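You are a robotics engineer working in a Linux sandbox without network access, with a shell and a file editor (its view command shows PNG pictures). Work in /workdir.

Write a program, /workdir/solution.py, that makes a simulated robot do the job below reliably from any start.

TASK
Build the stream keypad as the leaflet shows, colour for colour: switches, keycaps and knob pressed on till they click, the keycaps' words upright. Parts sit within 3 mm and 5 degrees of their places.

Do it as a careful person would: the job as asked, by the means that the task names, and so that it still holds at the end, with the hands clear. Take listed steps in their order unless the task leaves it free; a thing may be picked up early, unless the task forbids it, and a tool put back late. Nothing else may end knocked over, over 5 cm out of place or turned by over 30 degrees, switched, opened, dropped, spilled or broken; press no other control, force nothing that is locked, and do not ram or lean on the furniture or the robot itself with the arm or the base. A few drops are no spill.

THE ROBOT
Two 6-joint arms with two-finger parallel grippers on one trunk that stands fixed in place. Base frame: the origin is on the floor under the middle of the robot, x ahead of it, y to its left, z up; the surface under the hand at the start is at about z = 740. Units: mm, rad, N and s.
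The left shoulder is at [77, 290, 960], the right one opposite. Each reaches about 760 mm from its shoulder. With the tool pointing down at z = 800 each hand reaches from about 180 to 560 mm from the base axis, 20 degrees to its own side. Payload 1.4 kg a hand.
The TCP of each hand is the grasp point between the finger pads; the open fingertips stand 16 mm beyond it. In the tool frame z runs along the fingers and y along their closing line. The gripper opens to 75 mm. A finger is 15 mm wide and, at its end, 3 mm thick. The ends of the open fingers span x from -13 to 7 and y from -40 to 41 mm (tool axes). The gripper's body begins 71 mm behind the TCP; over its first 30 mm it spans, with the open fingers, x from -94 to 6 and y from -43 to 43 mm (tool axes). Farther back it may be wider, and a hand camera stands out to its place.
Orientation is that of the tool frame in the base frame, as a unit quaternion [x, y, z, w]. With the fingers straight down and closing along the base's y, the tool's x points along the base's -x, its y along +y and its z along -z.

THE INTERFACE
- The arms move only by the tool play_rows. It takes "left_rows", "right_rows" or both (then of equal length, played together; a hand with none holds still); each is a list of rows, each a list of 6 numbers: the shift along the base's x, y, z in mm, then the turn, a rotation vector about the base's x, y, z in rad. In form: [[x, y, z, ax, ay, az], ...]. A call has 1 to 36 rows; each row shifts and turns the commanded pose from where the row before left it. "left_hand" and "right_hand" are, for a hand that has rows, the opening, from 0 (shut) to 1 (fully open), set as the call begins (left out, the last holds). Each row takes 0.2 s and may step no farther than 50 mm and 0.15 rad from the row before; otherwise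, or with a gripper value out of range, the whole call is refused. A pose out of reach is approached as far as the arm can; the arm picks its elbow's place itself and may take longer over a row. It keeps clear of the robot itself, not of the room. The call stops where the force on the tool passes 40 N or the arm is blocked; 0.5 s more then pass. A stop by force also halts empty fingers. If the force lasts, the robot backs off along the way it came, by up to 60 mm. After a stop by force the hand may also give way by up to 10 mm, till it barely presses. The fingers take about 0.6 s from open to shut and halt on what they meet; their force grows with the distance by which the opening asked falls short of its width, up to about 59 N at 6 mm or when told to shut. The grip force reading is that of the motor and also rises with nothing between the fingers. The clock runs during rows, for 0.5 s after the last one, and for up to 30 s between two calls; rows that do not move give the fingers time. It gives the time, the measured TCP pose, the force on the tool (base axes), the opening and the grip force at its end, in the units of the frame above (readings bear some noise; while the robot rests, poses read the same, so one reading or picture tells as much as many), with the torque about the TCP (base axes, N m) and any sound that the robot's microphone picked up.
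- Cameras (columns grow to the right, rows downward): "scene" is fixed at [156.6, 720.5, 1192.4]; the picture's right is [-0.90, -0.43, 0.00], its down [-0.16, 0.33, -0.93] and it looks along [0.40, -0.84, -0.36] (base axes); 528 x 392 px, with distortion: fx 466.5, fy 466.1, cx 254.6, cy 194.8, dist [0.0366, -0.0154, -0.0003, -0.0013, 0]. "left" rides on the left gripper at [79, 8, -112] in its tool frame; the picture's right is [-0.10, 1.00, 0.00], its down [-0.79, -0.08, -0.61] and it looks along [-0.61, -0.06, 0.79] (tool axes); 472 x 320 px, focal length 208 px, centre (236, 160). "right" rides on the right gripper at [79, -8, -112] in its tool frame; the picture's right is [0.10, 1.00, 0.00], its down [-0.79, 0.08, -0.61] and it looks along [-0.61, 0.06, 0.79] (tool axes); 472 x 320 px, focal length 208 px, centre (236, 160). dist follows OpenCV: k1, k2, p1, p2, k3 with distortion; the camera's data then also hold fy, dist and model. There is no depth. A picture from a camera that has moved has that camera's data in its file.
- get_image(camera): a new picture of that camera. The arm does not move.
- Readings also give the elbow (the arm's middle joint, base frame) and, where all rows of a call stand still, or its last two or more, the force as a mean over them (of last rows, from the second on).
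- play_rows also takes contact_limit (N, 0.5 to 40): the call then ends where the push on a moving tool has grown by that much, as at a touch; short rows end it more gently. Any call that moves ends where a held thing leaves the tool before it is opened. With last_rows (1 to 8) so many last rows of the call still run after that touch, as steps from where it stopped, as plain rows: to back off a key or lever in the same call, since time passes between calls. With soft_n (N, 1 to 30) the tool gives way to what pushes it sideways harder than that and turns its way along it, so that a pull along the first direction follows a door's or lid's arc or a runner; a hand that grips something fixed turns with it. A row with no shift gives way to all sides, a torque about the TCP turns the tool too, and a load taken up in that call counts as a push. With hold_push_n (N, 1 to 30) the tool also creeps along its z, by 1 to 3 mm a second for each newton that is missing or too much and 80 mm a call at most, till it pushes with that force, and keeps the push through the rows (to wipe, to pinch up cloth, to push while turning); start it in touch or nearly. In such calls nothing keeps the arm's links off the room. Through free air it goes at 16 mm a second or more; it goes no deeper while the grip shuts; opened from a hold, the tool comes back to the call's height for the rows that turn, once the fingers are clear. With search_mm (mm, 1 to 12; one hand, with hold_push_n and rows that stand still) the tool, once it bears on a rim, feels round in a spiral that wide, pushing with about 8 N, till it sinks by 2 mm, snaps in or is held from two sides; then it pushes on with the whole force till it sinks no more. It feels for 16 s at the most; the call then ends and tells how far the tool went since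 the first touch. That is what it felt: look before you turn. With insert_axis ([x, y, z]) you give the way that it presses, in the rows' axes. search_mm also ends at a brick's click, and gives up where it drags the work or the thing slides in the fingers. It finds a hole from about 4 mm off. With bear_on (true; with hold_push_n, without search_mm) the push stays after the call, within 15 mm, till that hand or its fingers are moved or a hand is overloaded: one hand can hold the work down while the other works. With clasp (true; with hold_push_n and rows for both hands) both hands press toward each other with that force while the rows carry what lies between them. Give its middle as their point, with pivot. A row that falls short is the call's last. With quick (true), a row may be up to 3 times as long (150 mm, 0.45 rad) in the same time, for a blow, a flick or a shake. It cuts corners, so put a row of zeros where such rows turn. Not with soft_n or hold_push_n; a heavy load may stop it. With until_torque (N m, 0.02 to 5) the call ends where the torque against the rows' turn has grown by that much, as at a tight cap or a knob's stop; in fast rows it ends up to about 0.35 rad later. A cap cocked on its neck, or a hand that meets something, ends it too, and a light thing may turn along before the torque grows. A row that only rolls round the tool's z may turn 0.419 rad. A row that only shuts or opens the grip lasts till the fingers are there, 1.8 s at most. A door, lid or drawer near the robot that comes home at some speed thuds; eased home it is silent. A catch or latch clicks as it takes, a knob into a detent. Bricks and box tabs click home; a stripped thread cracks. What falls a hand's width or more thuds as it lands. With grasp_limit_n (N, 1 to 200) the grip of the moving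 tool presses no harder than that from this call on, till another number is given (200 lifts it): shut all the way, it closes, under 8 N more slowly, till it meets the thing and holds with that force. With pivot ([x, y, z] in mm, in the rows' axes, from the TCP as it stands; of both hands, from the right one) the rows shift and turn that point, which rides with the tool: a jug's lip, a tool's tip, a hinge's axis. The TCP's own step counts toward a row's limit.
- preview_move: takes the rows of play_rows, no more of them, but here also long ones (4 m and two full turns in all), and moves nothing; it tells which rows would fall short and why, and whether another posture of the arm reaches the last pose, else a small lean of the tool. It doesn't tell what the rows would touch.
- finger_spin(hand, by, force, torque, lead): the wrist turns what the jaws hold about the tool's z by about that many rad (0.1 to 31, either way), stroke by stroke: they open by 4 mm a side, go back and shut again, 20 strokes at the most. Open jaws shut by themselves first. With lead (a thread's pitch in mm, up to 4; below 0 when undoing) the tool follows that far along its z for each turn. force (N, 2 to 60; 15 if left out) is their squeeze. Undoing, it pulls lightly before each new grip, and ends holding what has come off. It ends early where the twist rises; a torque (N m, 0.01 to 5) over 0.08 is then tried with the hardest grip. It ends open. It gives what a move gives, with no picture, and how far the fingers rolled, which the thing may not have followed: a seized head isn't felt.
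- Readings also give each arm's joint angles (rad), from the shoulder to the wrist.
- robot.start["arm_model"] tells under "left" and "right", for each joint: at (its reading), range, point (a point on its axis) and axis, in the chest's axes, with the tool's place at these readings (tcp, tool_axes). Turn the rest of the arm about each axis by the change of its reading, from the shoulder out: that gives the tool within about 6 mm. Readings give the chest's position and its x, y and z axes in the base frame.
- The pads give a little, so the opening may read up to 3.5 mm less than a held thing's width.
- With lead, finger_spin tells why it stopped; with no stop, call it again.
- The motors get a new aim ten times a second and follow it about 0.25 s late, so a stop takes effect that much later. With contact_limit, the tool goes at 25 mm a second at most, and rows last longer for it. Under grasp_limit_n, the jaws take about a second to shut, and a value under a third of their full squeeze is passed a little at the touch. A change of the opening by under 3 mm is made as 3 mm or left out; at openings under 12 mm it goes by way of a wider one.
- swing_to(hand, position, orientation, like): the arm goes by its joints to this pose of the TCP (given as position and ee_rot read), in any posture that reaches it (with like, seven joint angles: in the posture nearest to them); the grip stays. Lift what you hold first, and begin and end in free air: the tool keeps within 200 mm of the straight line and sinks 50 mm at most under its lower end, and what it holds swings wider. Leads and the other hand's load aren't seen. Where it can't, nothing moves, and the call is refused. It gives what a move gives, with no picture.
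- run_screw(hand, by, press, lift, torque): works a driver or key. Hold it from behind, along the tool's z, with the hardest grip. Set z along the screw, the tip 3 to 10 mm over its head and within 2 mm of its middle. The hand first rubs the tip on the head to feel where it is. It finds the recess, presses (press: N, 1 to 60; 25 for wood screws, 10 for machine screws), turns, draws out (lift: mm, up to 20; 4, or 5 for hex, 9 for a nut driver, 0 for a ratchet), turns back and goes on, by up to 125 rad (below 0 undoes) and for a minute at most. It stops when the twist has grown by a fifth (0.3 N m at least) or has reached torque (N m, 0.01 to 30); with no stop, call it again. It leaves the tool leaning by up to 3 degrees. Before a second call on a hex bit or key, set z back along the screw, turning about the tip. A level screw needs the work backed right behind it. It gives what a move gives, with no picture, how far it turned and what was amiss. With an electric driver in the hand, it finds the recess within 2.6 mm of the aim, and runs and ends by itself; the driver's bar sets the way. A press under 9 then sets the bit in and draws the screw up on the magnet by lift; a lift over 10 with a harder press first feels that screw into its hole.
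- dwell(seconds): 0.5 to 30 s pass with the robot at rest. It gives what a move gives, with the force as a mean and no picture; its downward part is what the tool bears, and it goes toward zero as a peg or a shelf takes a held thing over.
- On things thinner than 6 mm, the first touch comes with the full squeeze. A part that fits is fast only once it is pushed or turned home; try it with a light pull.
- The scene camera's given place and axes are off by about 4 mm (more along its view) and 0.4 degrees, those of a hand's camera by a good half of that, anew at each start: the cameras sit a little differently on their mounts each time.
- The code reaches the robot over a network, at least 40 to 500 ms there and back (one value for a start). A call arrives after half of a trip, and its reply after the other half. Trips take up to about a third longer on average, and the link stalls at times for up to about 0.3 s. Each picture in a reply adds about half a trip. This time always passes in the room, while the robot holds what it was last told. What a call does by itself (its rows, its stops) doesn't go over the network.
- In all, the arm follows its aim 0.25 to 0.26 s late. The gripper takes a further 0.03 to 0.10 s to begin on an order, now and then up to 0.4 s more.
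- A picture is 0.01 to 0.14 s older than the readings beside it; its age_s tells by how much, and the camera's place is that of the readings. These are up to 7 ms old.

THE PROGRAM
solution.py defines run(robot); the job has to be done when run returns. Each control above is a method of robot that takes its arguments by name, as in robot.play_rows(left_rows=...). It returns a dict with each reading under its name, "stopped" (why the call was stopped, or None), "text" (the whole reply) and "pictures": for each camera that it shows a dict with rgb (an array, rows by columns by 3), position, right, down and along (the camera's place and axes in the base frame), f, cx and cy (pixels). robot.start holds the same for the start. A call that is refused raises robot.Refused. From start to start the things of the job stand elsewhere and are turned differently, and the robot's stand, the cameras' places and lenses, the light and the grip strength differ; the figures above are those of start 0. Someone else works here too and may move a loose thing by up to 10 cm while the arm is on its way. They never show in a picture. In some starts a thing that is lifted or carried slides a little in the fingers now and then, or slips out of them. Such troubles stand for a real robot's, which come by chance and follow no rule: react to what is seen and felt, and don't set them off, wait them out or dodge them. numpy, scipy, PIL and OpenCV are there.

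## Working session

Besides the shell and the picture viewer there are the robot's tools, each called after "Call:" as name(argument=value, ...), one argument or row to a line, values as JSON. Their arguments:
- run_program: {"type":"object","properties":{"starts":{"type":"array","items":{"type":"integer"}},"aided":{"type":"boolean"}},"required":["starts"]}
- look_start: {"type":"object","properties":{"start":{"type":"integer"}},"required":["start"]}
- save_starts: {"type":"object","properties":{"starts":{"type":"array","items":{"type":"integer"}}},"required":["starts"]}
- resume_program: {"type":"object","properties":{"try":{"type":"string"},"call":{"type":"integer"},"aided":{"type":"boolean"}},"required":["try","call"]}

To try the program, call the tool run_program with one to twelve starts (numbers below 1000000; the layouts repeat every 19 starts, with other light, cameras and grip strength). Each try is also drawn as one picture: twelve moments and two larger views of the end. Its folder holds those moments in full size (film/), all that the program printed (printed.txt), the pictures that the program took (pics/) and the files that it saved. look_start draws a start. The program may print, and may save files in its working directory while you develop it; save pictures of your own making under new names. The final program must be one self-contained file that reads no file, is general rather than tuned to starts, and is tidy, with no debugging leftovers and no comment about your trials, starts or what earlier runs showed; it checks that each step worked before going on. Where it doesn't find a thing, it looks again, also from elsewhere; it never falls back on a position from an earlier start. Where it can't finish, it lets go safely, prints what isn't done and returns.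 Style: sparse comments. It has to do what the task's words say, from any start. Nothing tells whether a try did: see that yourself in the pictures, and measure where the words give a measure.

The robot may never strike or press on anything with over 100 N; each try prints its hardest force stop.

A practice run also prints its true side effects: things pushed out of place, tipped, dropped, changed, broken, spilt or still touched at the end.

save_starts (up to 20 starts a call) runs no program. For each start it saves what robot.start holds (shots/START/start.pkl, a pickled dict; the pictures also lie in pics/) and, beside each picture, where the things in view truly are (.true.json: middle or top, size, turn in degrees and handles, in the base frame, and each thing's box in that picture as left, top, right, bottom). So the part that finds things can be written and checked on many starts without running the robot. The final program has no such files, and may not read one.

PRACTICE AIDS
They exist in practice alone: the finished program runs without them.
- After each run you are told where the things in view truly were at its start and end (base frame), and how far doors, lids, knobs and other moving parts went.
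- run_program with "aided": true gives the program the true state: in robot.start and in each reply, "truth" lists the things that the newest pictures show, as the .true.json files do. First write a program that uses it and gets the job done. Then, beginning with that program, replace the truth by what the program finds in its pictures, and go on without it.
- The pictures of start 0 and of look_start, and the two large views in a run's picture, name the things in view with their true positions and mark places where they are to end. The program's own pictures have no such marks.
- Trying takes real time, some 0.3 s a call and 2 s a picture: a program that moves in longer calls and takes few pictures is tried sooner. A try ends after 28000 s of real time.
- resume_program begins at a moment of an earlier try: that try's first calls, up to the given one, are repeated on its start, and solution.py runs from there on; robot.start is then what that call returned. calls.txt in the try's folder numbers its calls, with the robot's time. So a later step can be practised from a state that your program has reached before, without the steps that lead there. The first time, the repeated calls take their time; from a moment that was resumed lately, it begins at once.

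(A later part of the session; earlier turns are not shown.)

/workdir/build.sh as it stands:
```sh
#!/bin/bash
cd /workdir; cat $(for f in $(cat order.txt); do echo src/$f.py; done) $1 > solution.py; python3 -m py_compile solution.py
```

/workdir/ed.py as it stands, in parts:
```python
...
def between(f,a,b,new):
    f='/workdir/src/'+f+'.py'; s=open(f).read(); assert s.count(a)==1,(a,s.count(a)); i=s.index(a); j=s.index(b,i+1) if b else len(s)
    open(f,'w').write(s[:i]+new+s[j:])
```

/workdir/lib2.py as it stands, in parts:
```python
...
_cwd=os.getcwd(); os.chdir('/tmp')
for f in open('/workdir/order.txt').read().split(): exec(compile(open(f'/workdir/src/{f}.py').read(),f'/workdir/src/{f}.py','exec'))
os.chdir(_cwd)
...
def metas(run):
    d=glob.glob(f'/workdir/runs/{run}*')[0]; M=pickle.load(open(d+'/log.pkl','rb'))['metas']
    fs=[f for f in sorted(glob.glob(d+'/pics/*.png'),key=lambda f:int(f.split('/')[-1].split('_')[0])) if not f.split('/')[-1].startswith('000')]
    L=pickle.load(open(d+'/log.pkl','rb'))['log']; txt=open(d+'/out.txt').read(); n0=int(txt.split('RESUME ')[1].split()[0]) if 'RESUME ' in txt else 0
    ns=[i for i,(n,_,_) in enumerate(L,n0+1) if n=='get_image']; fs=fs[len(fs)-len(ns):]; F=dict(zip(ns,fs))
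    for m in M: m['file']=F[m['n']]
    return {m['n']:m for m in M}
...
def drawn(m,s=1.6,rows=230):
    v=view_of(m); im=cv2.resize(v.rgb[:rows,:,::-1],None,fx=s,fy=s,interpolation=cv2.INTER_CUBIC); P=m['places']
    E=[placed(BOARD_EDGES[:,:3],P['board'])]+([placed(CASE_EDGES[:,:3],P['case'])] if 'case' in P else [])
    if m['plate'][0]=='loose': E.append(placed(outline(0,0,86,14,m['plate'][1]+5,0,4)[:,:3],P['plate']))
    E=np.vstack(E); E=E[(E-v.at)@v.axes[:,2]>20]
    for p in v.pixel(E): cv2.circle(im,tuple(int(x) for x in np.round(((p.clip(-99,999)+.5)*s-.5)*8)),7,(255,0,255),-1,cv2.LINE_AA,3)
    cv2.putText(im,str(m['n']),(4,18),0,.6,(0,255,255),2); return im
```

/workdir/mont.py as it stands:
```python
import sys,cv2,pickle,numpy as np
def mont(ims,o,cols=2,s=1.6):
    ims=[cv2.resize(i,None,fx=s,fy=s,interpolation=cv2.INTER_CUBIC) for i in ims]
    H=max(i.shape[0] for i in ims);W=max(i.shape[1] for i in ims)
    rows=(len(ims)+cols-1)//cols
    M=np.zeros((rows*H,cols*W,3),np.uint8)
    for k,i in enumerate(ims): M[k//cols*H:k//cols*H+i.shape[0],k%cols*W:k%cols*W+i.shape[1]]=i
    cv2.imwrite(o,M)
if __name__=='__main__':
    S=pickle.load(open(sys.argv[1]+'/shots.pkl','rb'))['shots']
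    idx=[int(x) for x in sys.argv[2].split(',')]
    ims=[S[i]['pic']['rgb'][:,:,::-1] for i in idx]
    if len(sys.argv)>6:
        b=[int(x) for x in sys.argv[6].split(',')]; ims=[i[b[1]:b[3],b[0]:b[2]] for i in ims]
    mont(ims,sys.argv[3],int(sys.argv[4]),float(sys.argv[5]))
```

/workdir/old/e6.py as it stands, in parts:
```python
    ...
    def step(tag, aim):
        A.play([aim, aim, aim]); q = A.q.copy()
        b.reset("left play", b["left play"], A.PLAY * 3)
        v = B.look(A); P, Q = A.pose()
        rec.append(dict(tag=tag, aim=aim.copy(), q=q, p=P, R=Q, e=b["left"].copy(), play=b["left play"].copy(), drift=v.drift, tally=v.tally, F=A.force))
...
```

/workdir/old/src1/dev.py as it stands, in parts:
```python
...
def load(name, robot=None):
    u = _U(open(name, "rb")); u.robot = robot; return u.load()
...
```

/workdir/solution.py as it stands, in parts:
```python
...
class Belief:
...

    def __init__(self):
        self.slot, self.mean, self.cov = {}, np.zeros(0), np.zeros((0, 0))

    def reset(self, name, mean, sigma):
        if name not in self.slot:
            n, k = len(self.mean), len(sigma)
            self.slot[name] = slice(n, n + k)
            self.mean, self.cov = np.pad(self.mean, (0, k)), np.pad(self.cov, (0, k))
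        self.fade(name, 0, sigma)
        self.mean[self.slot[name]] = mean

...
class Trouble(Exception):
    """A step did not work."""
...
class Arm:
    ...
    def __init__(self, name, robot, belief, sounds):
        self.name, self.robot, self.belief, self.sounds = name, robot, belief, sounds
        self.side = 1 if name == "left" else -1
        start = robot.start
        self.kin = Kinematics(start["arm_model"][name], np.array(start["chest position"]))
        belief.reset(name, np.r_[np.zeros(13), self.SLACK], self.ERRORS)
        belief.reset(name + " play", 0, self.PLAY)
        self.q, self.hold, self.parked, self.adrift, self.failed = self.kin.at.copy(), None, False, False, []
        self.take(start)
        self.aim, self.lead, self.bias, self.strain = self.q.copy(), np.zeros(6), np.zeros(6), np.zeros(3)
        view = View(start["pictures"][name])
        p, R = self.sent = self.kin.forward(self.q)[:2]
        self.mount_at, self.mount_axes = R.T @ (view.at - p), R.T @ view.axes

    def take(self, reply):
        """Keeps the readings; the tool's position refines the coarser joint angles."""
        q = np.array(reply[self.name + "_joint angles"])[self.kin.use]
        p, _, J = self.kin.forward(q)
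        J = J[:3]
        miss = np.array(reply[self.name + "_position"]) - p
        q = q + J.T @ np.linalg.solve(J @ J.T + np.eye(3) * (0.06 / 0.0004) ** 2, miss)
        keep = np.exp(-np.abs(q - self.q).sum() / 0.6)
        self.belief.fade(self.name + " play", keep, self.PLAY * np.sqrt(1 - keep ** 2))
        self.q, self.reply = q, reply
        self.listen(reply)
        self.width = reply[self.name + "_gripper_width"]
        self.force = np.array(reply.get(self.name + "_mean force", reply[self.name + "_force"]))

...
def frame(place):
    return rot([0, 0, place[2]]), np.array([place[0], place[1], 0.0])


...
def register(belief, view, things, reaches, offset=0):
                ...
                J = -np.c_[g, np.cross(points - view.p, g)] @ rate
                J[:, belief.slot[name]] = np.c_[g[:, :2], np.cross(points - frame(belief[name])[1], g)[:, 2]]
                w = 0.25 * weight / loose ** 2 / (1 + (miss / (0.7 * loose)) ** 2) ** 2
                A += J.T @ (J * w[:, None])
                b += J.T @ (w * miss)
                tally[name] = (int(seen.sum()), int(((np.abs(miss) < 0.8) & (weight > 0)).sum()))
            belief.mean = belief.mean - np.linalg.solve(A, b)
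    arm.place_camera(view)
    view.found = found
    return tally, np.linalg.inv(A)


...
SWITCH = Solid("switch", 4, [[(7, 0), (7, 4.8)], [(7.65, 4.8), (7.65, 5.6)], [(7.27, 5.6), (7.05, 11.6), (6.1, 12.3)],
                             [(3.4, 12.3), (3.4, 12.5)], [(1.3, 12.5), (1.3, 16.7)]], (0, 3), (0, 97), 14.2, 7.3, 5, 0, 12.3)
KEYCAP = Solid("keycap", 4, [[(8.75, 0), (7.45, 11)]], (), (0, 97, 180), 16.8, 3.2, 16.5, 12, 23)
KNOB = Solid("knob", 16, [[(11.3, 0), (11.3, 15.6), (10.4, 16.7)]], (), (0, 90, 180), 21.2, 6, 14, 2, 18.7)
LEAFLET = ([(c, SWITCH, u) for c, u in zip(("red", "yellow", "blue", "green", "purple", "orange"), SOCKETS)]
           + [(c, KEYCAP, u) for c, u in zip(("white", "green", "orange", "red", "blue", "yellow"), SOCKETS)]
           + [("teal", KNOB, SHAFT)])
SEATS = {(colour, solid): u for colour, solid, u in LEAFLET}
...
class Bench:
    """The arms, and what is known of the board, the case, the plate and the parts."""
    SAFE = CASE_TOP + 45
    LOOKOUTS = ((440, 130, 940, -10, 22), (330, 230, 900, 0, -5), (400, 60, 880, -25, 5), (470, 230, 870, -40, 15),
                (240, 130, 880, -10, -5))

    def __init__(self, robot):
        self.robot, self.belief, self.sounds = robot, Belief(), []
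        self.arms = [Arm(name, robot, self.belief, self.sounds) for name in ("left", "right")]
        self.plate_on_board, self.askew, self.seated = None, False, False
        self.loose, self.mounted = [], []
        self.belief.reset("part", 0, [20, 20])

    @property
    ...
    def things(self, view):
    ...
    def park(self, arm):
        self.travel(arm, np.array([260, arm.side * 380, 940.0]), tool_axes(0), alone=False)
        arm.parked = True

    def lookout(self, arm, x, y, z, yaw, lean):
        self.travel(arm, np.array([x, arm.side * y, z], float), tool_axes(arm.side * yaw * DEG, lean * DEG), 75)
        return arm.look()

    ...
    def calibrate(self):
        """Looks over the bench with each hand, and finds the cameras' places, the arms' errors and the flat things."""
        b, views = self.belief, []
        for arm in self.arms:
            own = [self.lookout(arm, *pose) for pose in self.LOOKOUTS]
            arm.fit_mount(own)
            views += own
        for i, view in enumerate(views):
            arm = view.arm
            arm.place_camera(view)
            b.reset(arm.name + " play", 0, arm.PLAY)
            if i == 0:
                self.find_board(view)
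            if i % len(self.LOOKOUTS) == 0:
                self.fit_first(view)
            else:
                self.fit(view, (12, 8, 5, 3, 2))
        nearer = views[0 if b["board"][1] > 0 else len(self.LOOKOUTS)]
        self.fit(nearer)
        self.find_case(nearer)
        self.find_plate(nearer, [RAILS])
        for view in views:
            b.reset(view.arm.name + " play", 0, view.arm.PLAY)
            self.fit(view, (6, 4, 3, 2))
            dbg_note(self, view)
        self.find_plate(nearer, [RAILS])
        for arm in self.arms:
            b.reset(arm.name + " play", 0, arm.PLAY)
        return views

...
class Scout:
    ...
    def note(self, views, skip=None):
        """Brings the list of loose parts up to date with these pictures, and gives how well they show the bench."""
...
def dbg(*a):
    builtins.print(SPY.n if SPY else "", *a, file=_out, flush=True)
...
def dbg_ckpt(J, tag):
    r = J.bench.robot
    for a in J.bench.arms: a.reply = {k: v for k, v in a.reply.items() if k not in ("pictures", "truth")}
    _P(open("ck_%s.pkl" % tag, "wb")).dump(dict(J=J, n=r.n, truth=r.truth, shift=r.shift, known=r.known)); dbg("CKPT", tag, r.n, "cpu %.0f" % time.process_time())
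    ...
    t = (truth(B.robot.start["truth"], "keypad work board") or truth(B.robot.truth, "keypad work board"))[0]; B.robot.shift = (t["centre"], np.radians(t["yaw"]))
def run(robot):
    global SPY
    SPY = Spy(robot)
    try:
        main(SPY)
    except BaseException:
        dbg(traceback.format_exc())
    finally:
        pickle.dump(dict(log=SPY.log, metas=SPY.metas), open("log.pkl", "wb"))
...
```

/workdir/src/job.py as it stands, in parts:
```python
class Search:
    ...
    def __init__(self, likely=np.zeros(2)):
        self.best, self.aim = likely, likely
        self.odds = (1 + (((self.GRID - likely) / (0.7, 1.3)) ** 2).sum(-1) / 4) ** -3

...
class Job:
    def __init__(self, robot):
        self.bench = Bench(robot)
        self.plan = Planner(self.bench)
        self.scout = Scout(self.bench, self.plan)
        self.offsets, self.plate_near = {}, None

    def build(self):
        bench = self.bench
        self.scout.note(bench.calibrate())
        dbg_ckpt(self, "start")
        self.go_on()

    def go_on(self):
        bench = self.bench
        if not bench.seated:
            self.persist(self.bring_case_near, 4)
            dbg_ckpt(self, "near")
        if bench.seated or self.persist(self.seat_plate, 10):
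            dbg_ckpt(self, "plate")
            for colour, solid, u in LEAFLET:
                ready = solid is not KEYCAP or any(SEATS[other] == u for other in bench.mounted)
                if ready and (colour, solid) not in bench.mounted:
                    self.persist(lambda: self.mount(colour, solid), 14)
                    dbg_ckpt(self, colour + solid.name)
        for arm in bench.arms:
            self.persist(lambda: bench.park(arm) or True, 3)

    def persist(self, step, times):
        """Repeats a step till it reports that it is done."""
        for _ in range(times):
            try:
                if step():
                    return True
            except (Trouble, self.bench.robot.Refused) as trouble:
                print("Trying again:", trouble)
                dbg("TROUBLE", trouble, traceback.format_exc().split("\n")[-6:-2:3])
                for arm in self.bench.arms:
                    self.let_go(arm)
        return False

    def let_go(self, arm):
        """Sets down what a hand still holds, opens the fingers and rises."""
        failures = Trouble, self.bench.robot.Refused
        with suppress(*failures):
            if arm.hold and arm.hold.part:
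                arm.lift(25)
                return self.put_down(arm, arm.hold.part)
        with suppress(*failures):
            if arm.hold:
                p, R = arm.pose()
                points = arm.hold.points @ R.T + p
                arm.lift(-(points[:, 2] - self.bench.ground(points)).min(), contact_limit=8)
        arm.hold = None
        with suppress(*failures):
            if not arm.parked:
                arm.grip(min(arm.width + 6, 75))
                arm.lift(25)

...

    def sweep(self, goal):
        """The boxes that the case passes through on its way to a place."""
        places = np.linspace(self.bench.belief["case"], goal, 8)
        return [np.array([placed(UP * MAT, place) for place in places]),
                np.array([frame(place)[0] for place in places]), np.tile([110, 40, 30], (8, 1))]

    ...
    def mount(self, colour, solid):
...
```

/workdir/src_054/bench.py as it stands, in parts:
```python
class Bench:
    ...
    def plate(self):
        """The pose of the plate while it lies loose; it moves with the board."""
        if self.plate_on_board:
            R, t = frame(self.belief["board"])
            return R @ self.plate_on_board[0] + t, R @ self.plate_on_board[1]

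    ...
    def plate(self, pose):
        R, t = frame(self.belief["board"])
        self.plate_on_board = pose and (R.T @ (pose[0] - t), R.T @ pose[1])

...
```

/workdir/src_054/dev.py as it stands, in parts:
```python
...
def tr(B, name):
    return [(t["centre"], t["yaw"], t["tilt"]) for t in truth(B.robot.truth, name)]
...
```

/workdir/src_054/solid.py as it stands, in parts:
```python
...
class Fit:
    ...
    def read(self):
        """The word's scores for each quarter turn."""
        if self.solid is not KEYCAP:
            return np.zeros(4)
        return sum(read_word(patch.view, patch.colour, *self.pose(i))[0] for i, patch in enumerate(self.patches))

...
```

```bash
cd /workdir && cat runs/0[45]*/printed.txt | sed 's/\[.*\]//; s/\(red\|yellow\|blue\|green\|purple\|orange\|white\|teal\) //; s/left\|right/X/' | sort | uniq -c | sort -rn | head -30; python - <<'E'
import pickle,glob
from lib2 import *
rows=[]
for d in sorted(glob.glob('/workdir/runs/0[45]*/log.pkl')):
    if 'RESUME' in open(d[:-7]+'out.txt').read(): continue
    try: M=pickle.load(open(d,'rb'))['metas'][:10]
    except Exception as e: continue
    if len(M)<10: continue
    sh=[(sum(t[1] for t in m['tally'].values())+10)/max(1,sum(t[0] for t in m['tally'].values())) for m in M]
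    case=np.sum([m['tally'].get('case',(0,0)) for m in M],0); board=np.sum([m['tally']['board'] for m in M],0)
    print(d.split('/')[3],'min %.2f'%min(sh),'board %.2f'%(board[1]/board[0]),'case %.2f'%(case[1]/case[0]),case[0], end=' | ')
E
```

```text
     64 Trying again: the X arm does not get to 
     38 Trying again: the switch is no longer where it was
     35 Trying again: the plate is not to be seen
     32 Trying again: the keycap is no longer where it was
     22 Trying again: the fingers did not get round the switch
     20 Trying again: the fingers missed the switch
     17 Trying again: the X arm does not reach 
     17 Trying again: something slipped out of the X hand
     16 Trying again: the fingers do not get to their place
     13 Trying again: no grip reaches the switch
      9 Trying again: the plate is no longer where it was
      8 Trying again: the X arm was stopped on its way
      7 Trying again: the switch is not to be seen
      6 Trying again: the X hand missed its post on the case
      4 Trying again: the fingers missed the keycap
      4 Trying again: the case is no longer where it was
      2 sw 
      1 still 
      1 every row is in reach
      1 back 
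      1 9 
      1 8 
      1 7 
      1 6 
      1 5 
      1 4 
      1 3 
      1 2 
      1 1 
      1 0 
040_start0 min 0.96 board 0.97 case 0.93 752 | 040_start1 min 0.84 board 0.92 case 0.89 717 | 040_start10 min 0.94 board 0.96 case 0.93 1085 | 040_start11 min 0.89 board 0.95 case 0.78 632 | 040_start12 min 0.28 board 0.61 case 0.28 636 | 040_start2 min 0.94 board 0.94 case 0.96 715 | 040_start3 min 0.90 board 0.94 case 0.85 902 | 040_start5 min 0.94 board 0.96 case 0.95 874 | 040_start6 min 0.35 board 0.66 case 0.41 660 | 040_start7 min 0.92 board 0.96 case 0.86 804 | 040_start8 min 0.93 board 0.95 case 0.91 951 | 040_start9 min 0.93 board 0.95 case 0.93 927 | 041_start13 min 0.88 board 0.95 case 0.89 1002 | 041_start14 min 0.95 board 0.94 case 0.94 867 | 041_start15 min 0.97 board 0.96 case 0.97 765 | 041_start16 min 0.89 board 0.92 case 0.94 905 | 041_start17 min 0.95 board 0.96 case 0.95 929 | 041_start18 min 0.94 board 0.94 case 0.92 918 | 041_start23 min 0.94 board 0.97 case 0.97 986 | 041_start25 min 0.94 board 0.95 case 0.89 655 | 041_start31 min 0.95 board 0.95 case 0.94 605 | 042_start0 min 0.97 board 0.96 case 0.95 729 | 042_start12 min 0.94 board 0.95 case 0.92 614 | 042_start2 min 0.94 board 0.93 case 0.96 712 | 042_start4 min 0.91 board 0.95 case 0.96 1022 | 047_start0 min 0.98 board 0.96 case 0.95 678 | 047_start11 min 0.85 board 0.95 case 0.77 632 | 047_start12 min 0.94 board 0.95 case 0.92 608 | 047_start2 min 0.93 board 0.93 case 0.96 728 | 048_start11 min 0.84 board 0.95 case 0.78 628 | 048_start20 min 0.93 board 0.95 case 0.93 720 | 048_start22 min 0.95 board 0.96 case 0.92 895 | 048_start24 min 0.95 board 0.97 case 0.92 846 | 048_start26 min 0.92 board 0.93 case 0.92 771 | 048_start29 min 0.49 board 0.73 case 0.59 1154 | 051_start38 min 0.97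 board 0.96 case 0.96 674 | 051_start40 min 0.93 board 0.93 case 0.95 711 | 051_start42 min 0.93 board 0.96 case 0.93 982 | 051_start44 min 0.90 board 0.94 case 0.81 633 | 051_start46 min 0.92 board 0.94 case 0.95 945 | 051_start47 min 0.95 board 0.96 case 0.94 922 | 051_start51 min 0.83 board 0.92 case 0.90 998 | 051_start52 min 0.95 board 0.94 case 0.94 803 | 051_start53 min 0.94 board 0.97 case 0.89 776 | 051_start54 min 0.94 board 0.96 case 0.96 895 | 051_start55 min 0.94 board 0.96 case 0.93 951 | 051_start56 min 0.94 board 0.97 case 0.95 931 | 053_start44 min 0.91 board 0.94 case 0.83 623 | 053_start46 min 0.93 board 0.95 case 0.95 949 | 053_start47 min 0.95 board 0.96 case 0.94 919 | 053_start52 min 0.96 board 0.95 case 0.93 811 | 054_start55 min 0.93 board 0.96 case 0.94 951 | 054_start58 min 0.86 board 0.92 case 0.91 700 | 054_start60 min 0.94 board 0.94 case 0.93 903 | 054_start63 min 0.92 board 0.95 case 0.84 628 | 054_start65 min 0.87 board 0.90 case 0.93 936 | 054_start66 min 0.88 board 0.92 case 0.90 920 | 054_start71 min 0.95 board 0.94 case 0.95 807 | 054_start72 min 0.94 board 0.95 case 0.93 786 | 
```

```bash
cd /workdir && python - <<'E'
from ed import *
sub('arm','''    def __init__(self):
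        self.slot, self.mean, self.cov = {}, np.zeros(0), np.zeros((0, 0))
''','''    def __init__(self):
        self.clear()

    def clear(self):
        self.slot, self.mean, self.cov = {}, np.zeros(0), np.zeros((0, 0))
''','''        belief.reset(name, np.r_[np.zeros(13), self.SLACK], self.ERRORS)
        belief.reset(name + " play", 0, self.PLAY)
        self.q, self.hold''','''        self.forget()
        self.q, self.hold''','''    def take(self, reply):
        """Keeps''','''    def forget(self):
        self.belief.reset(self.name, np.r_[np.zeros(13), self.SLACK], self.ERRORS)
        self.belief.reset(self.name + " play", 0, self.PLAY)

    def take(self, reply):
        """Keeps''')
sub('bench','''        self.loose, self.mounted = [], []
        self.belief.reset("part", 0, [20, 20])
''','''        self.loose, self.mounted, self.calibrations = [], [], 0
''','''    LOOKOUTS = ((440, 130, 940, -10, 22), (330, 230, 900, 0, -5), (400, 60, 880, -25, 5), (470, 230, 870, -40, 15),
                (240, 130, 880, -10, -5))''','''    LOOKOUTS = np.array([(440, 130, 940, -10, 22), (330, 230, 900, 0, -5), (400, 60, 880, -25, 5), (470, 230, 870, -40, 15),
                         (240, 130, 880, -10, -5)])''',
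'''        """Looks over the bench with each hand, and finds the cameras' places, the arms' errors and the flat things."""
        b, views = self.belief, []
        for arm in self.arms:
            own = [self.lookout(arm, *pose) for pose in self.LOOKOUTS]
''','''        """Looks over the bench with each hand, each time from a little elsewhere, and finds the cameras' places, the
        arms' errors and the flat things."""
        b, views, again = self.belief, [], self.calibrations
        self.plate_on_board, self.calibrations = None, again + 1
        b.clear()
        b.reset("part", 0, [20, 20])
        for arm in self.arms:
            arm.forget()
        for arm in self.arms:
            own = [self.lookout(arm, *pose) for pose in self.LOOKOUTS + again * np.array([8, 15, 8, 5, 2])]
''','''            b.reset(arm.name + " play", 0, arm.PLAY)
        return views
''','''            b.reset(arm.name + " play", 0, arm.PLAY)
        for name, share in (("board", 0.8), ("case", 0.65)):
            seen, good = np.sum([view.tally[name] for view in views], 0)
            if good <= (share - 0.07 * again) * seen:
                raise Trouble("the pictures do not agree on the %s" % name)
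        return views
''')
between('job','    def build(self):','    def let_go(self, arm):','''    def build(self):
        bench = self.bench
        if not self.persist(self.look_round, 4):
            return
        dbg_ckpt(self, "start")
        self.go_on()

    def go_on(self):
        bench = self.bench
        if not bench.seated:
            self.persist(self.bring_case_near, 4)
            dbg_ckpt(self, "near")
        if not bench.seated and not self.persist(self.seat_plate, 10):
            return
        dbg_ckpt(self, "plate")
        for kind, _, (colour, solid, u) in product((SWITCH, KEYCAP, KNOB), range(2), LEAFLET):
            ready = solid is not KEYCAP or any(SEATS[other] == u for other in bench.mounted)
            if solid is kind and ready and (colour, solid) not in bench.mounted:
                self.persist(lambda: self.mount(colour, solid), 9)
                dbg_ckpt(self, colour + solid.name)

    def leave(self):
        """Takes the hands away, and tells what is not done."""
        bench = self.bench
        for arm in bench.arms:
            self.persist(lambda: bench.park(arm) or True, 3)
        left = ["%s %s" % (colour, solid.name) for colour, solid in SEATS if (colour, solid) not in bench.mounted]
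        print("Not mounted: " + ", ".join(["switch plate"] * (not bench.seated) + left) if left else "The keypad is built.")

    def persist(self, step, times):
        """Repeats a step till it reports that it is done."""
        for _ in range(times):
            try:
                if step():
                    return True
            except Exception as trouble:
                print("Trying again:", trouble)
                dbg("TROUBLE" if isinstance(trouble, Trouble) else "BUG", trouble, traceback.format_exc().split("\\n")[-6:-2:3] if isinstance(trouble, Trouble) else traceback.format_exc())
                for arm in self.bench.arms:
                    self.let_go(arm)
        return False

''')
sub('job','''        failures = Trouble, self.bench.robot.Refused
''','','''        with suppress(*failures):
            if arm.hold and arm.hold.part:''','''        with suppress(Exception):
            if arm.hold and arm.hold.part:''','''        with suppress(*failures):
            if arm.hold:''','''        with suppress(Exception):
            if arm.hold:''','''        with suppress(*failures):
            if not arm.parked:''','''        with suppress(Exception):
            if not arm.parked:''',
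'''    def sweep(self, goal):''','''    def look_round(self):
        self.scout.note(self.bench.calibrate())
        return True

    def sweep(self, goal):''')
E
sed -n 18,85p src/job.py; cat ed.py
cat > m1.py <<'E'
def main(robot):
    job = Job(robot)
    job.build()
    job.leave()
E
cat > final.py <<'E'
# builds the final solution.py: no dev code
import re,subprocess
s=''.join(open(f'/workdir/src/{f}.py').read() for f in open('/workdir/order.txt').read().split() if f!='dev')
def sub(a,b):
    global s
    assert s.count(a)==1,(a,s.count(a)); s=s.replace(a,b)
s=re.sub(r'(?m)^ *dbg\w*\(.*\n','',s)
sub('    view.found = found\n','')
sub('''        self.go_on()

    def go_on(self):
        bench = self.bench
        if not bench.seated:
            self.persist(self.bring_case_near, 4)
        if not bench.seated and not self.persist(self.seat_plate, 10):
''','''        self.persist(self.bring_case_near, 4)
        if not self.persist(self.seat_plate, 10):
''')
s=open('/workdir/src/head.txt').read()+s+'''

def run(robot):
    job = Job(robot)
    job.build()
    job.leave()
'''
assert 'dbg' not in s and 'truth' not in s
compile(s,'solution.py','exec')
open('/workdir/solution.py','w').write(s); print(len(s.split('\n')),'lines')
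E
cat > src/head.txt <<'E'
"""Builds the stream keypad: the switch plate, six switches, six keycaps and the knob.

The hand cameras keep correcting the arms' errors against the edges of the work board and the case.
Lengths are in mm and angles in rad, in the base frame."""
E
python final.py; python -m pyflakes solution.py 2>&1 | head; awk 'length>130' solution.py | wc -l
```

```text
class Job:
    def __init__(self, robot):
        self.bench = Bench(robot)
        self.plan = Planner(self.bench)
        self.scout = Scout(self.bench, self.plan)
        self.offsets, self.plate_near = {}, None

    def build(self):
        bench = self.bench
        if not self.persist(self.look_round, 4):
            return
        dbg_ckpt(self, "start")
        self.go_on()

    def go_on(self):
        bench = self.bench
        if not bench.seated:
            self.persist(self.bring_case_near, 4)
            dbg_ckpt(self, "near")
        if not bench.seated and not self.persist(self.seat_plate, 10):
            return
        dbg_ckpt(self, "plate")
        for kind, _, (colour, solid, u) in product((SWITCH, KEYCAP, KNOB), range(2), LEAFLET):
            ready = solid is not KEYCAP or any(SEATS[other] == u for other in bench.mounted)
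            if solid is kind and ready and (colour, solid) not in bench.mounted:
                self.persist(lambda: self.mount(colour, solid), 9)
                dbg_ckpt(self, colour + solid.name)

    def leave(self):
        """Takes the hands away, and tells what is not done."""
        bench = self.bench
        for arm in bench.arms:
            self.persist(lambda: bench.park(arm) or True, 3)
        left = ["%s %s" % (colour, solid.name) for colour, solid in SEATS if (colour, solid) not in bench.mounted]
        print("Not mounted: " + ", ".join(["switch plate"] * (not bench.seated) + left) if left else "The keypad is built.")

    def persist(self, step, times):
        """Repeats a step till it reports that it is done."""
        for _ in range(times):
            try:
                if step():
                    return True
            except Exception as trouble:
                print("Trying again:", trouble)
                dbg("TROUBLE" if isinstance(trouble, Trouble) else "BUG", trouble, traceback.format_exc().split("\n")[-6:-2:3] if isinstance(trouble, Trouble) else traceback.format_exc())
                for arm in self.bench.arms:
                    self.let_go(arm)
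        return False

    def let_go(self, arm):
        """Sets down what a hand still holds, opens the fingers and rises."""
        with suppress(Exception):
            if arm.hold and arm.hold.part:
                arm.lift(25)
                return self.put_down(arm, arm.hold.part)
        with suppress(Exception):
            if arm.hold:
                p, R = arm.pose()
                points = arm.hold.points @ R.T + p
                arm.lift(-(points[:, 2] - self.bench.ground(points)).min(), contact_limit=8)
        arm.hold = None
        with suppress(Exception):
            if not arm.parked:
                arm.grip(min(arm.width + 6, 75))
                arm.lift(25)

    def come_down(self, arm, target, heights, seen, opening=None, alone=True):
def sub(f,*pairs):
    f='/workdir/src/'+f+'.py'; s=open(f).read()
    for a,b in zip(pairs[::2],pairs[1::2]):
        assert s.count(a)==1,(f,a,s.count(a)); s=s.replace(a,b)
    open(f,'w').write(s)
def between(f,a,b,new):
    f='/workdir/src/'+f+'.py'; s=open(f).read(); assert s.count(a)==1,(a,s.count(a)); i=s.index(a); j=s.index(b,i+1) if b else len(s)
    open(f,'w').write(s[:i]+new+s[j:])
2082 lines
python3.13: No module named pyflakes
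10
```

```bash
cd /workdir && cat > m3.py <<'E'
def main(robot):
    J = Job(robot)
    for k in range(4):
        views = J.bench.calibrate()
        dbg("CAL", k, [v.tally for v in views], J.bench.belief["board"], J.bench.belief["case"], J.bench.plate[0], tr(J.bench, "keypad work board"), tr(J.bench, "keypad case"))
        for arm in J.bench.arms: J.let_go(arm)
    J.leave()
E
./build.sh m3.py
```

```text
(no output)
```

Call:
run_program(
  starts=[4,11],
  aided=true,
)

```text
start 4: the program ran to its end; ended at 129 s after 72 calls; force stops 0; side effects: none; picture: runs/056_start4/film.png
truly, at the start (base frame, mm): keypad case middle [527.0, 30.0, 766.0], turned -90.0 degrees; switch plate middle [617.0, 30.0, 759.0], turned -90.0 degrees; keypad switch middle [439.0, -204.0, 757.0], turned -138.0 degrees; stream keycap middle [267.0, 13.0, 745.0], turned -77.0 degrees; keypad switch middle [349.0, 193.0, 748.0], turned 176.0 degrees; stream keycap middle [367.0, -178.0, 754.0], turned -142.0 degrees; keypad switch middle [292.0, 58.0, 748.0], turned 21.0 degrees; stream keycap middle [383.0, 257.0, 754.0], turned 34.0 degrees; keypad switch middle [271.0, -122.0, 748.0], turned -12.0 degrees; stream keycap middle [377.0, -222.0, 754.0], turned -45.0 degrees; keypad switch middle [484.0, 234.0, 757.0], turned -130.0 degrees; stream keycap middle [306.0, 131.0, 745.0], turned 69.0 degrees; keypad switch middle [309.0, -56.0, 748.0], turned -164.0 degrees; stream keycap middle [262.0, 151.0, 745.0], turned 0.0 degrees; volume knob middle [482.0, -189.0, 757.0], turned -52.0 degrees; keypad work board middle [522.0, 30.0, 748.0], turned -90.0 degrees
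truly, at the end (base frame, mm): keypad case middle [527.0, 30.0, 766.0], turned -90.0 degrees; switch plate middle [617.0, 30.0, 759.0], turned -90.0 degrees; keypad switch middle [439.0, -204.0, 757.0], turned -138.0 degrees; stream keycap middle [267.0, 13.0, 745.0], turned -77.0 degrees; keypad switch middle [349.0, 193.0, 748.0], turned 176.0 degrees; stream keycap middle [367.0, -178.0, 754.0], turned -142.0 degrees; keypad switch middle [292.0, 58.0, 748.0], turned 21.0 degrees; stream keycap middle [383.0, 257.0, 754.0], turned 34.0 degrees; keypad switch middle [271.0, -122.0, 748.0], turned -12.0 degrees; stream keycap middle [377.0, -222.0, 754.0], turned -45.0 degrees; keypad switch middle [484.0, 234.0, 757.0], turned -130.0 degrees; stream keycap middle [306.0, 131.0, 745.0], turned 69.0 degrees; keypad switch middle [309.0, -56.0, 748.0], turned -164.0 degrees; stream keycap middle [262.0, 151.0, 745.0], turned 0.0 degrees; volume knob middle [482.0, -189.0, 757.0], turned -52.0 degrees; teal t-shirt middle [552.0, 470.0, 751.0], its own corners (two of the hem, then the upper outer ends) [[395.0, 424.0, 749.0], [395.0, 516.0, 750.0], [497.0, 570.0, 750.0], [497.0, 369.0, 750.0]], the middle of its top edge [369.0, 470.0, 742.0], 28% lying open

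start 11: the program ran to its end; ended at 229 s after 102 calls; force stops 0; side effects: none; picture: runs/056_start11/film.png
truly, at the start (base frame, mm): keypad case middle [637.0, -21.0, 766.0], turned 89.0 degrees; switch plate middle [717.0, 30.0, 759.0], turned -90.0 degrees; keypad switch middle [515.0, -174.0, 757.0], turned -145.0 degrees; stream keycap middle [450.0, 42.0, 749.0], turned 10.0 degrees; keypad switch middle [539.0, 167.0, 757.0], turned -104.0 degrees; stream keycap middle [364.0, -74.0, 745.0], turned -43.0 degrees; keypad switch middle [360.0, 108.0, 748.0], turned 27.0 degrees; stream keycap middle [421.0, -22.0, 745.0], turned 20.0 degrees; keypad switch middle [626.0, -218.0, 757.0], turned 29.0 degrees; stream keycap middle [412.0, -142.0, 745.0], turned 33.0 degrees; keypad switch middle [405.0, 139.0, 748.0], turned 180.0 degrees; stream keycap middle [342.0, 155.0, 745.0], turned -141.0 degrees; keypad switch middle [562.0, 243.0, 757.0], turned -99.0 degrees; stream keycap middle [494.0, 237.0, 754.0], turned -170.0 degrees; volume knob middle [504.0, -218.0, 757.0], turned -58.0 degrees; keypad work board middle [622.0, 30.0, 748.0], turned -90.0 degrees
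truly, at the end (base frame, mm): keypad case middle [637.0, -21.0, 766.0], turned 89.0 degrees; switch plate middle [717.0, 30.0, 759.0], turned -90.0 degrees; keypad switch middle [515.0, -174.0, 757.0], turned -145.0 degrees; stream keycap middle [450.0, 42.0, 749.0], turned 10.0 degrees; keypad switch middle [539.0, 167.0, 757.0], turned -104.0 degrees; stream keycap middle [364.0, -74.0, 745.0], turned -43.0 degrees; keypad switch middle [360.0, 108.0, 748.0], turned 27.0 degrees; stream keycap middle [421.0, -22.0, 745.0], turned 20.0 degrees; keypad switch middle [626.0, -218.0, 757.0], turned 29.0 degrees; stream keycap middle [412.0, -142.0, 745.0], turned 33.0 degrees; keypad switch middle [405.0, 139.0, 748.0], turned 180.0 degrees; stream keycap middle [342.0, 155.0, 745.0], turned -141.0 degrees; keypad switch middle [562.0, 243.0, 757.0], turned -99.0 degrees; stream keycap middle [494.0, 237.0, 754.0], turned -170.0 degrees; volume knob middle [504.0, -218.0, 757.0], turned -58.0 degrees; teal t-shirt middle [652.0, 470.0, 751.0], its own corners (two of the hem, then the upper outer ends) [[495.0, 424.0, 749.0], [495.0, 516.0, 750.0], [597.0, 570.0, 750.0], [597.0, 369.0, 750.0]], the middle of its top edge [469.0, 470.0, 742.0], 28% lying open
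Not mounted: switch plate, red switch, yellow switch, blue switch, green switch, purple switch, orange switch, white keycap, green keycap, orange keycap, red keycap, blue keycap, yellow keycap, teal knob
```

```bash
cd /workdir; cat runs/056_*/out.txt | cut -c1-700; cat runs/056_*/printed.txt
```

```text
22 find plate 0.84 [715.2  12.  757. ] [  0.    0.  -91.2] False [([717.0, 30.0, 759.0], -90.0, 0)]
22 find plate 0.84 [715.2  12.  757. ] [  0.    0.  -91.2] False [([717.0, 30.0, 759.0], -90.0, 0)]
22 CAL 0 [{'board': (408, 379), 'case': (143, 111)}, {'board': (83, 79), 'case': (0, 0)}, {'board': (268, 259), 'case': (66, 41)}, {'board': (222, 212), 'case': (124, 71)}, {'board': (2, 2), 'case': (0, 0)}, {'board': (399, 377), 'case': (163, 154)}, {'board': (53, 46), 'case': (0, 0)}, {'board': (180, 169), 'case': (15, 14)}, {'board': (128, 126), 'case': (136, 115)}, {'board': (0, 0), 'case': (0, 0)}] [617.8  16.   -1.6] [632.1 -34.9   1.5] [715.2  12.  757. ] [([622.0, 30.0, 748.0], -90.0, 0)] [([637.0, -21.0, 766.0], 89.0, 0)]
47 find plate 0.79 [714.4  15.1 757. ] [  0.    0.  -91.4] False [([717.0, 30.0, 759.0], -90.0, 0)]
47 find plate 0.79 [714.4  14.9 757. ] [  0.    0.  -91.4] False [([717.0, 30.0, 759.0], -90.0, 0)]
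47 CAL 1 [{'board': (434, 406), 'case': (208, 161)}, {'board': (148, 139), 'case': (0, 0)}, {'board': (274, 264), 'case': (160, 119)}, {'board': (258, 241), 'case': (84, 56)}, {'board': (17, 17), 'case': (0, 0)}, {'board': (433, 409), 'case': (157, 138)}, {'board': (78, 72), 'case': (0, 0)}, {'board': (154, 147), 'case': (77, 73)}, {'board': (187, 176), 'case': (136, 120)}, {'board': (4, 4), 'case': (0, 0)}] [616.2  18.4  -1.6] [630.9 -32.4   1.5] [714.4  14.9 757. ] [([622.0, 30.0, 748.0], -90.0, 0)] [([637.0, -21.0, 766.0], 89.0, 0)]
72 find plate 0.79 [716.   12.2 757. ] [  0.   -0.  -91.8] False [([717.0, 30.0, 759.0], -90.0, 0)]
72 find plate 0.79 [716.  12. 757.] [  0.   -0.  -91.8] False [([717.0, 30.0, 759.0], -90.0, 0)]
72 CAL 2 [{'board': (425, 400), 'case': (236, 192)}, {'board': (182, 163), 'case': (0, 0)}, {'board': (277, 261), 'case': (185, 146)}, {'board': (341, 306), 'case': (26, 15)}, {'board': (33, 32), 'case': (0, 0)}, {'board': (423, 403), 'case': (207, 187)}, {'board': (113, 107), 'case': (0, 0)}, {'board': (182, 177), 'case': (161, 154)}, {'board': (304, 272), 'case': (79, 65)}, {'board': (22, 21), 'case': (0, 0)}] [617.7  16.8  -1.6] [632.2 -34.1   1.5] [716.  12. 757.] [([622.0, 30.0, 748.0], -90.0, 0)] [([637.0, -21.0, 766.0], 89.0, 0)]
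97 find plate 0.85 [715.2  12.5 757. ] [  0.   -0.  -91.2] False [([717.0, 30.0, 759.0], -90.0, 0)]
97 find plate 0.85 [715.3  12.1 757. ] [  0.   -0.  -91.3] False [([717.0, 30.0, 759.0], -90.0, 0)]
97 CAL 3 [{'board': (391, 361), 'case': (236, 191)}, {'board': (184, 171), 'case': (150, 86)}, {'board': (299, 284), 'case': (139, 109)}, {'board': (388, 342), 'case': (28, 12)}, {'board': (87, 72), 'case': (0, 0)}, {'board': (342, 319), 'case': (233, 208)}, {'board': (105, 105), 'case': (69, 52)}, {'board': (235, 222), 'case': (186, 176)}, {'board': (380, 342), 'case': (32, 20)}, {'board': (47, 44), 'case': (0, 0)}] [617.7  16.3  -1.6] [632.2 -34.3   1.5] [715.3  12.1 757. ] [] [([637.0, -21.0, 766.0], 89.0, 0)]
22 find plate 0.82 [622.3  23.4 757. ] [  0.    0.  -90.9] False [([617.0, 30.0, 759.0], -90.0, 0)]
22 find plate 0.82 [622.2  23.3 757. ] [  0.    0.  -90.9] False [([617.0, 30.0, 759.0], -90.0, 0)]
22 CAL 0 [{'board': (366, 352), 'case': (236, 234)}, {'board': (230, 227), 'case': (15, 15)}, {'board': (301, 284), 'case': (184, 180)}, {'board': (357, 323), 'case': (59, 48)}, {'board': (76, 73), 'case': (0, 0)}, {'board': (363, 351), 'case': (236, 225)}, {'board': (176, 168), 'case': (92, 91)}, {'board': (294, 285), 'case': (148, 143)}, {'board': (371, 345), 'case': (41, 32)}, {'board': (61, 59), 'case': (0, 0)}] [524.8  25.6  -1.6] [529.9  25.3  -1.6] [622.2  23.3 757. ] [([522.0, 30.0, 748.0], -90.0, 0)] [([527.0, 30.0, 766.0], -90.0, 0)]
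47 find plate 0.85 [621.6  24.7 757. ] [  0.    0.  -90.9] False [([617.0, 30.0, 759.0], -90.0, 0)]
47 find plate 0.85 [621.6  24.6 757. ] [ -0.    0.  -90.9] False [([617.0, 30.0, 759.0], -90.0, 0)]
47 CAL 1 [{'board': (326, 317), 'case': (236, 230)}, {'board': (260, 249), 'case': (96, 95)}, {'board': (348, 335), 'case': (182, 180)}, {'board': (364, 344), 'case': (90, 83)}, {'board': (116, 109), 'case': (0, 0)}, {'board': (308, 292), 'case': (236, 211)}, {'board': (176, 169), 'case': (190, 184)}, {'board': (328, 320), 'case': (115, 112)}, {'board': (370, 341), 'case': (153, 132)}, {'board': (107, 97), 'case': (0, 0)}] [524.1  26.4  -1.6] [529.3  26.2  -1.6] [621.6  24.6 757. ] [([522.0, 30.0, 748.0], -90.0, 0)] [([527.0, 30.0, 766.0], -90.0, 0)]
72 find plate 0.85 [612.5  21.3 757. ] [ -0.    0.  -90.8] False [([617.0, 30.0, 759.0], -90.0, 0)]
72 find plate 0.85 [612.8  20.9 757. ] [ -0.    0.  -90.9] False [([617.0, 30.0, 759.0], -90.0, 0)]
72 Traceback (most recent call last):
  File "solution.py", line 2215, in run
    main(SPY)
    ~~~~^^^^^
  File "solution.py", line 2223, in main
    views = J.bench.calibrate()
  File "solution.py", line 1234, in calibrate
    raise Trouble("the pictures do not agree on the %s" % name)
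<run_path>.Trouble: the pictures do not agree on the board

Not mounted: switch plate, red switch, yellow switch, blue switch, green switch, purple switch, orange switch, white keycap, green keycap, orange keycap, red keycap, blue keycap, yellow keycap, teal knob
```

```bash
cd /workdir && python - <<'E'
import pickle
from lib2 import *
M=pickle.load(open('/workdir/runs/056_start4/log.pkl','rb'))['metas']
for m in M[20:30]: print(m['n'],m['arm'],m['tally'],m['places'])
E
cat t24.py
```

```text
53 left {'board': (484, 192), 'case': (236, 219)} {'board': array([700.8,  17.7,  -1.6]), 'case': array([523.1,  22.9,  -1.6])}
55 left {'board': (68, 31), 'case': (175, 165)} {'board': array([701.2,  17.1,  -1.6]), 'case': array([523.5,  22.3,  -1.6])}
57 left {'board': (172, 66), 'case': (174, 163)} {'board': array([702.1,  14.7,  -1.6]), 'case': array([524.4,  20. ,  -1.6])}
59 left {'board': (283, 102), 'case': (195, 182)} {'board': array([702.7,  14.1,  -1.6]), 'case': array([525. ,  19.5,  -1.6])}
61 left {'board': (0, 0), 'case': (14, 14)} {'board': array([703. ,  13.8,  -1.6]), 'case': array([525.2,  19.3,  -1.6])}
64 right {'board': (477, 207), 'case': (222, 23)} {'board': array([702.3,  12.4,  -1.6]), 'case': array([524.3,  18.5,  -1.6])}
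66 right {'board': (20, 9), 'case': (152, 105)} {'board': array([702.4,  11.8,  -1.6]), 'case': array([524.4,  17.7,  -1.6])}
68 right {'board': (148, 84), 'case': (145, 27)} {'board': array([701.8,  10.9,  -1.6]), 'case': array([523.9,  17.1,  -1.6])}
70 right {'board': (294, 106), 'case': (236, 26)} {'board': array([702.1,  11.5,  -1.6]), 'case': array([524.3,  17.4,  -1.6])}
72 right {'board': (0, 0), 'case': (5, 0)} {'board': array([702.1,  11.5,  -1.6]), 'case': array([524.3,  17.4,  -1.6])}
from lib2 import *
M=metas(sys.argv[1]); ims=[drawn(M[int(n)]) for n in sys.argv[2:]]
mont(ims,'v/a.png',2,1)
```

```bash
cd /workdir && python - <<'E'
from lib2 import *
M=metas('056_start4')
ims=[drawn(M[n]) for n in (3,28,53)]
ims.append(cv2.resize(cv2.imread(M[53]['file']),ims[0].shape[1::-1]))
mont(ims,'v/a.png',2,1)
print(ims[0].shape, sorted(M)[:30])
E
```

```text
(368, 755, 3) [3, 5, 7, 9, 11, 14, 16, 18, 20, 22, 28, 30, 32, 34, 36, 39, 41, 43, 45, 47, 53, 55, 57, 59, 61, 64, 66, 68, 70, 72]
```

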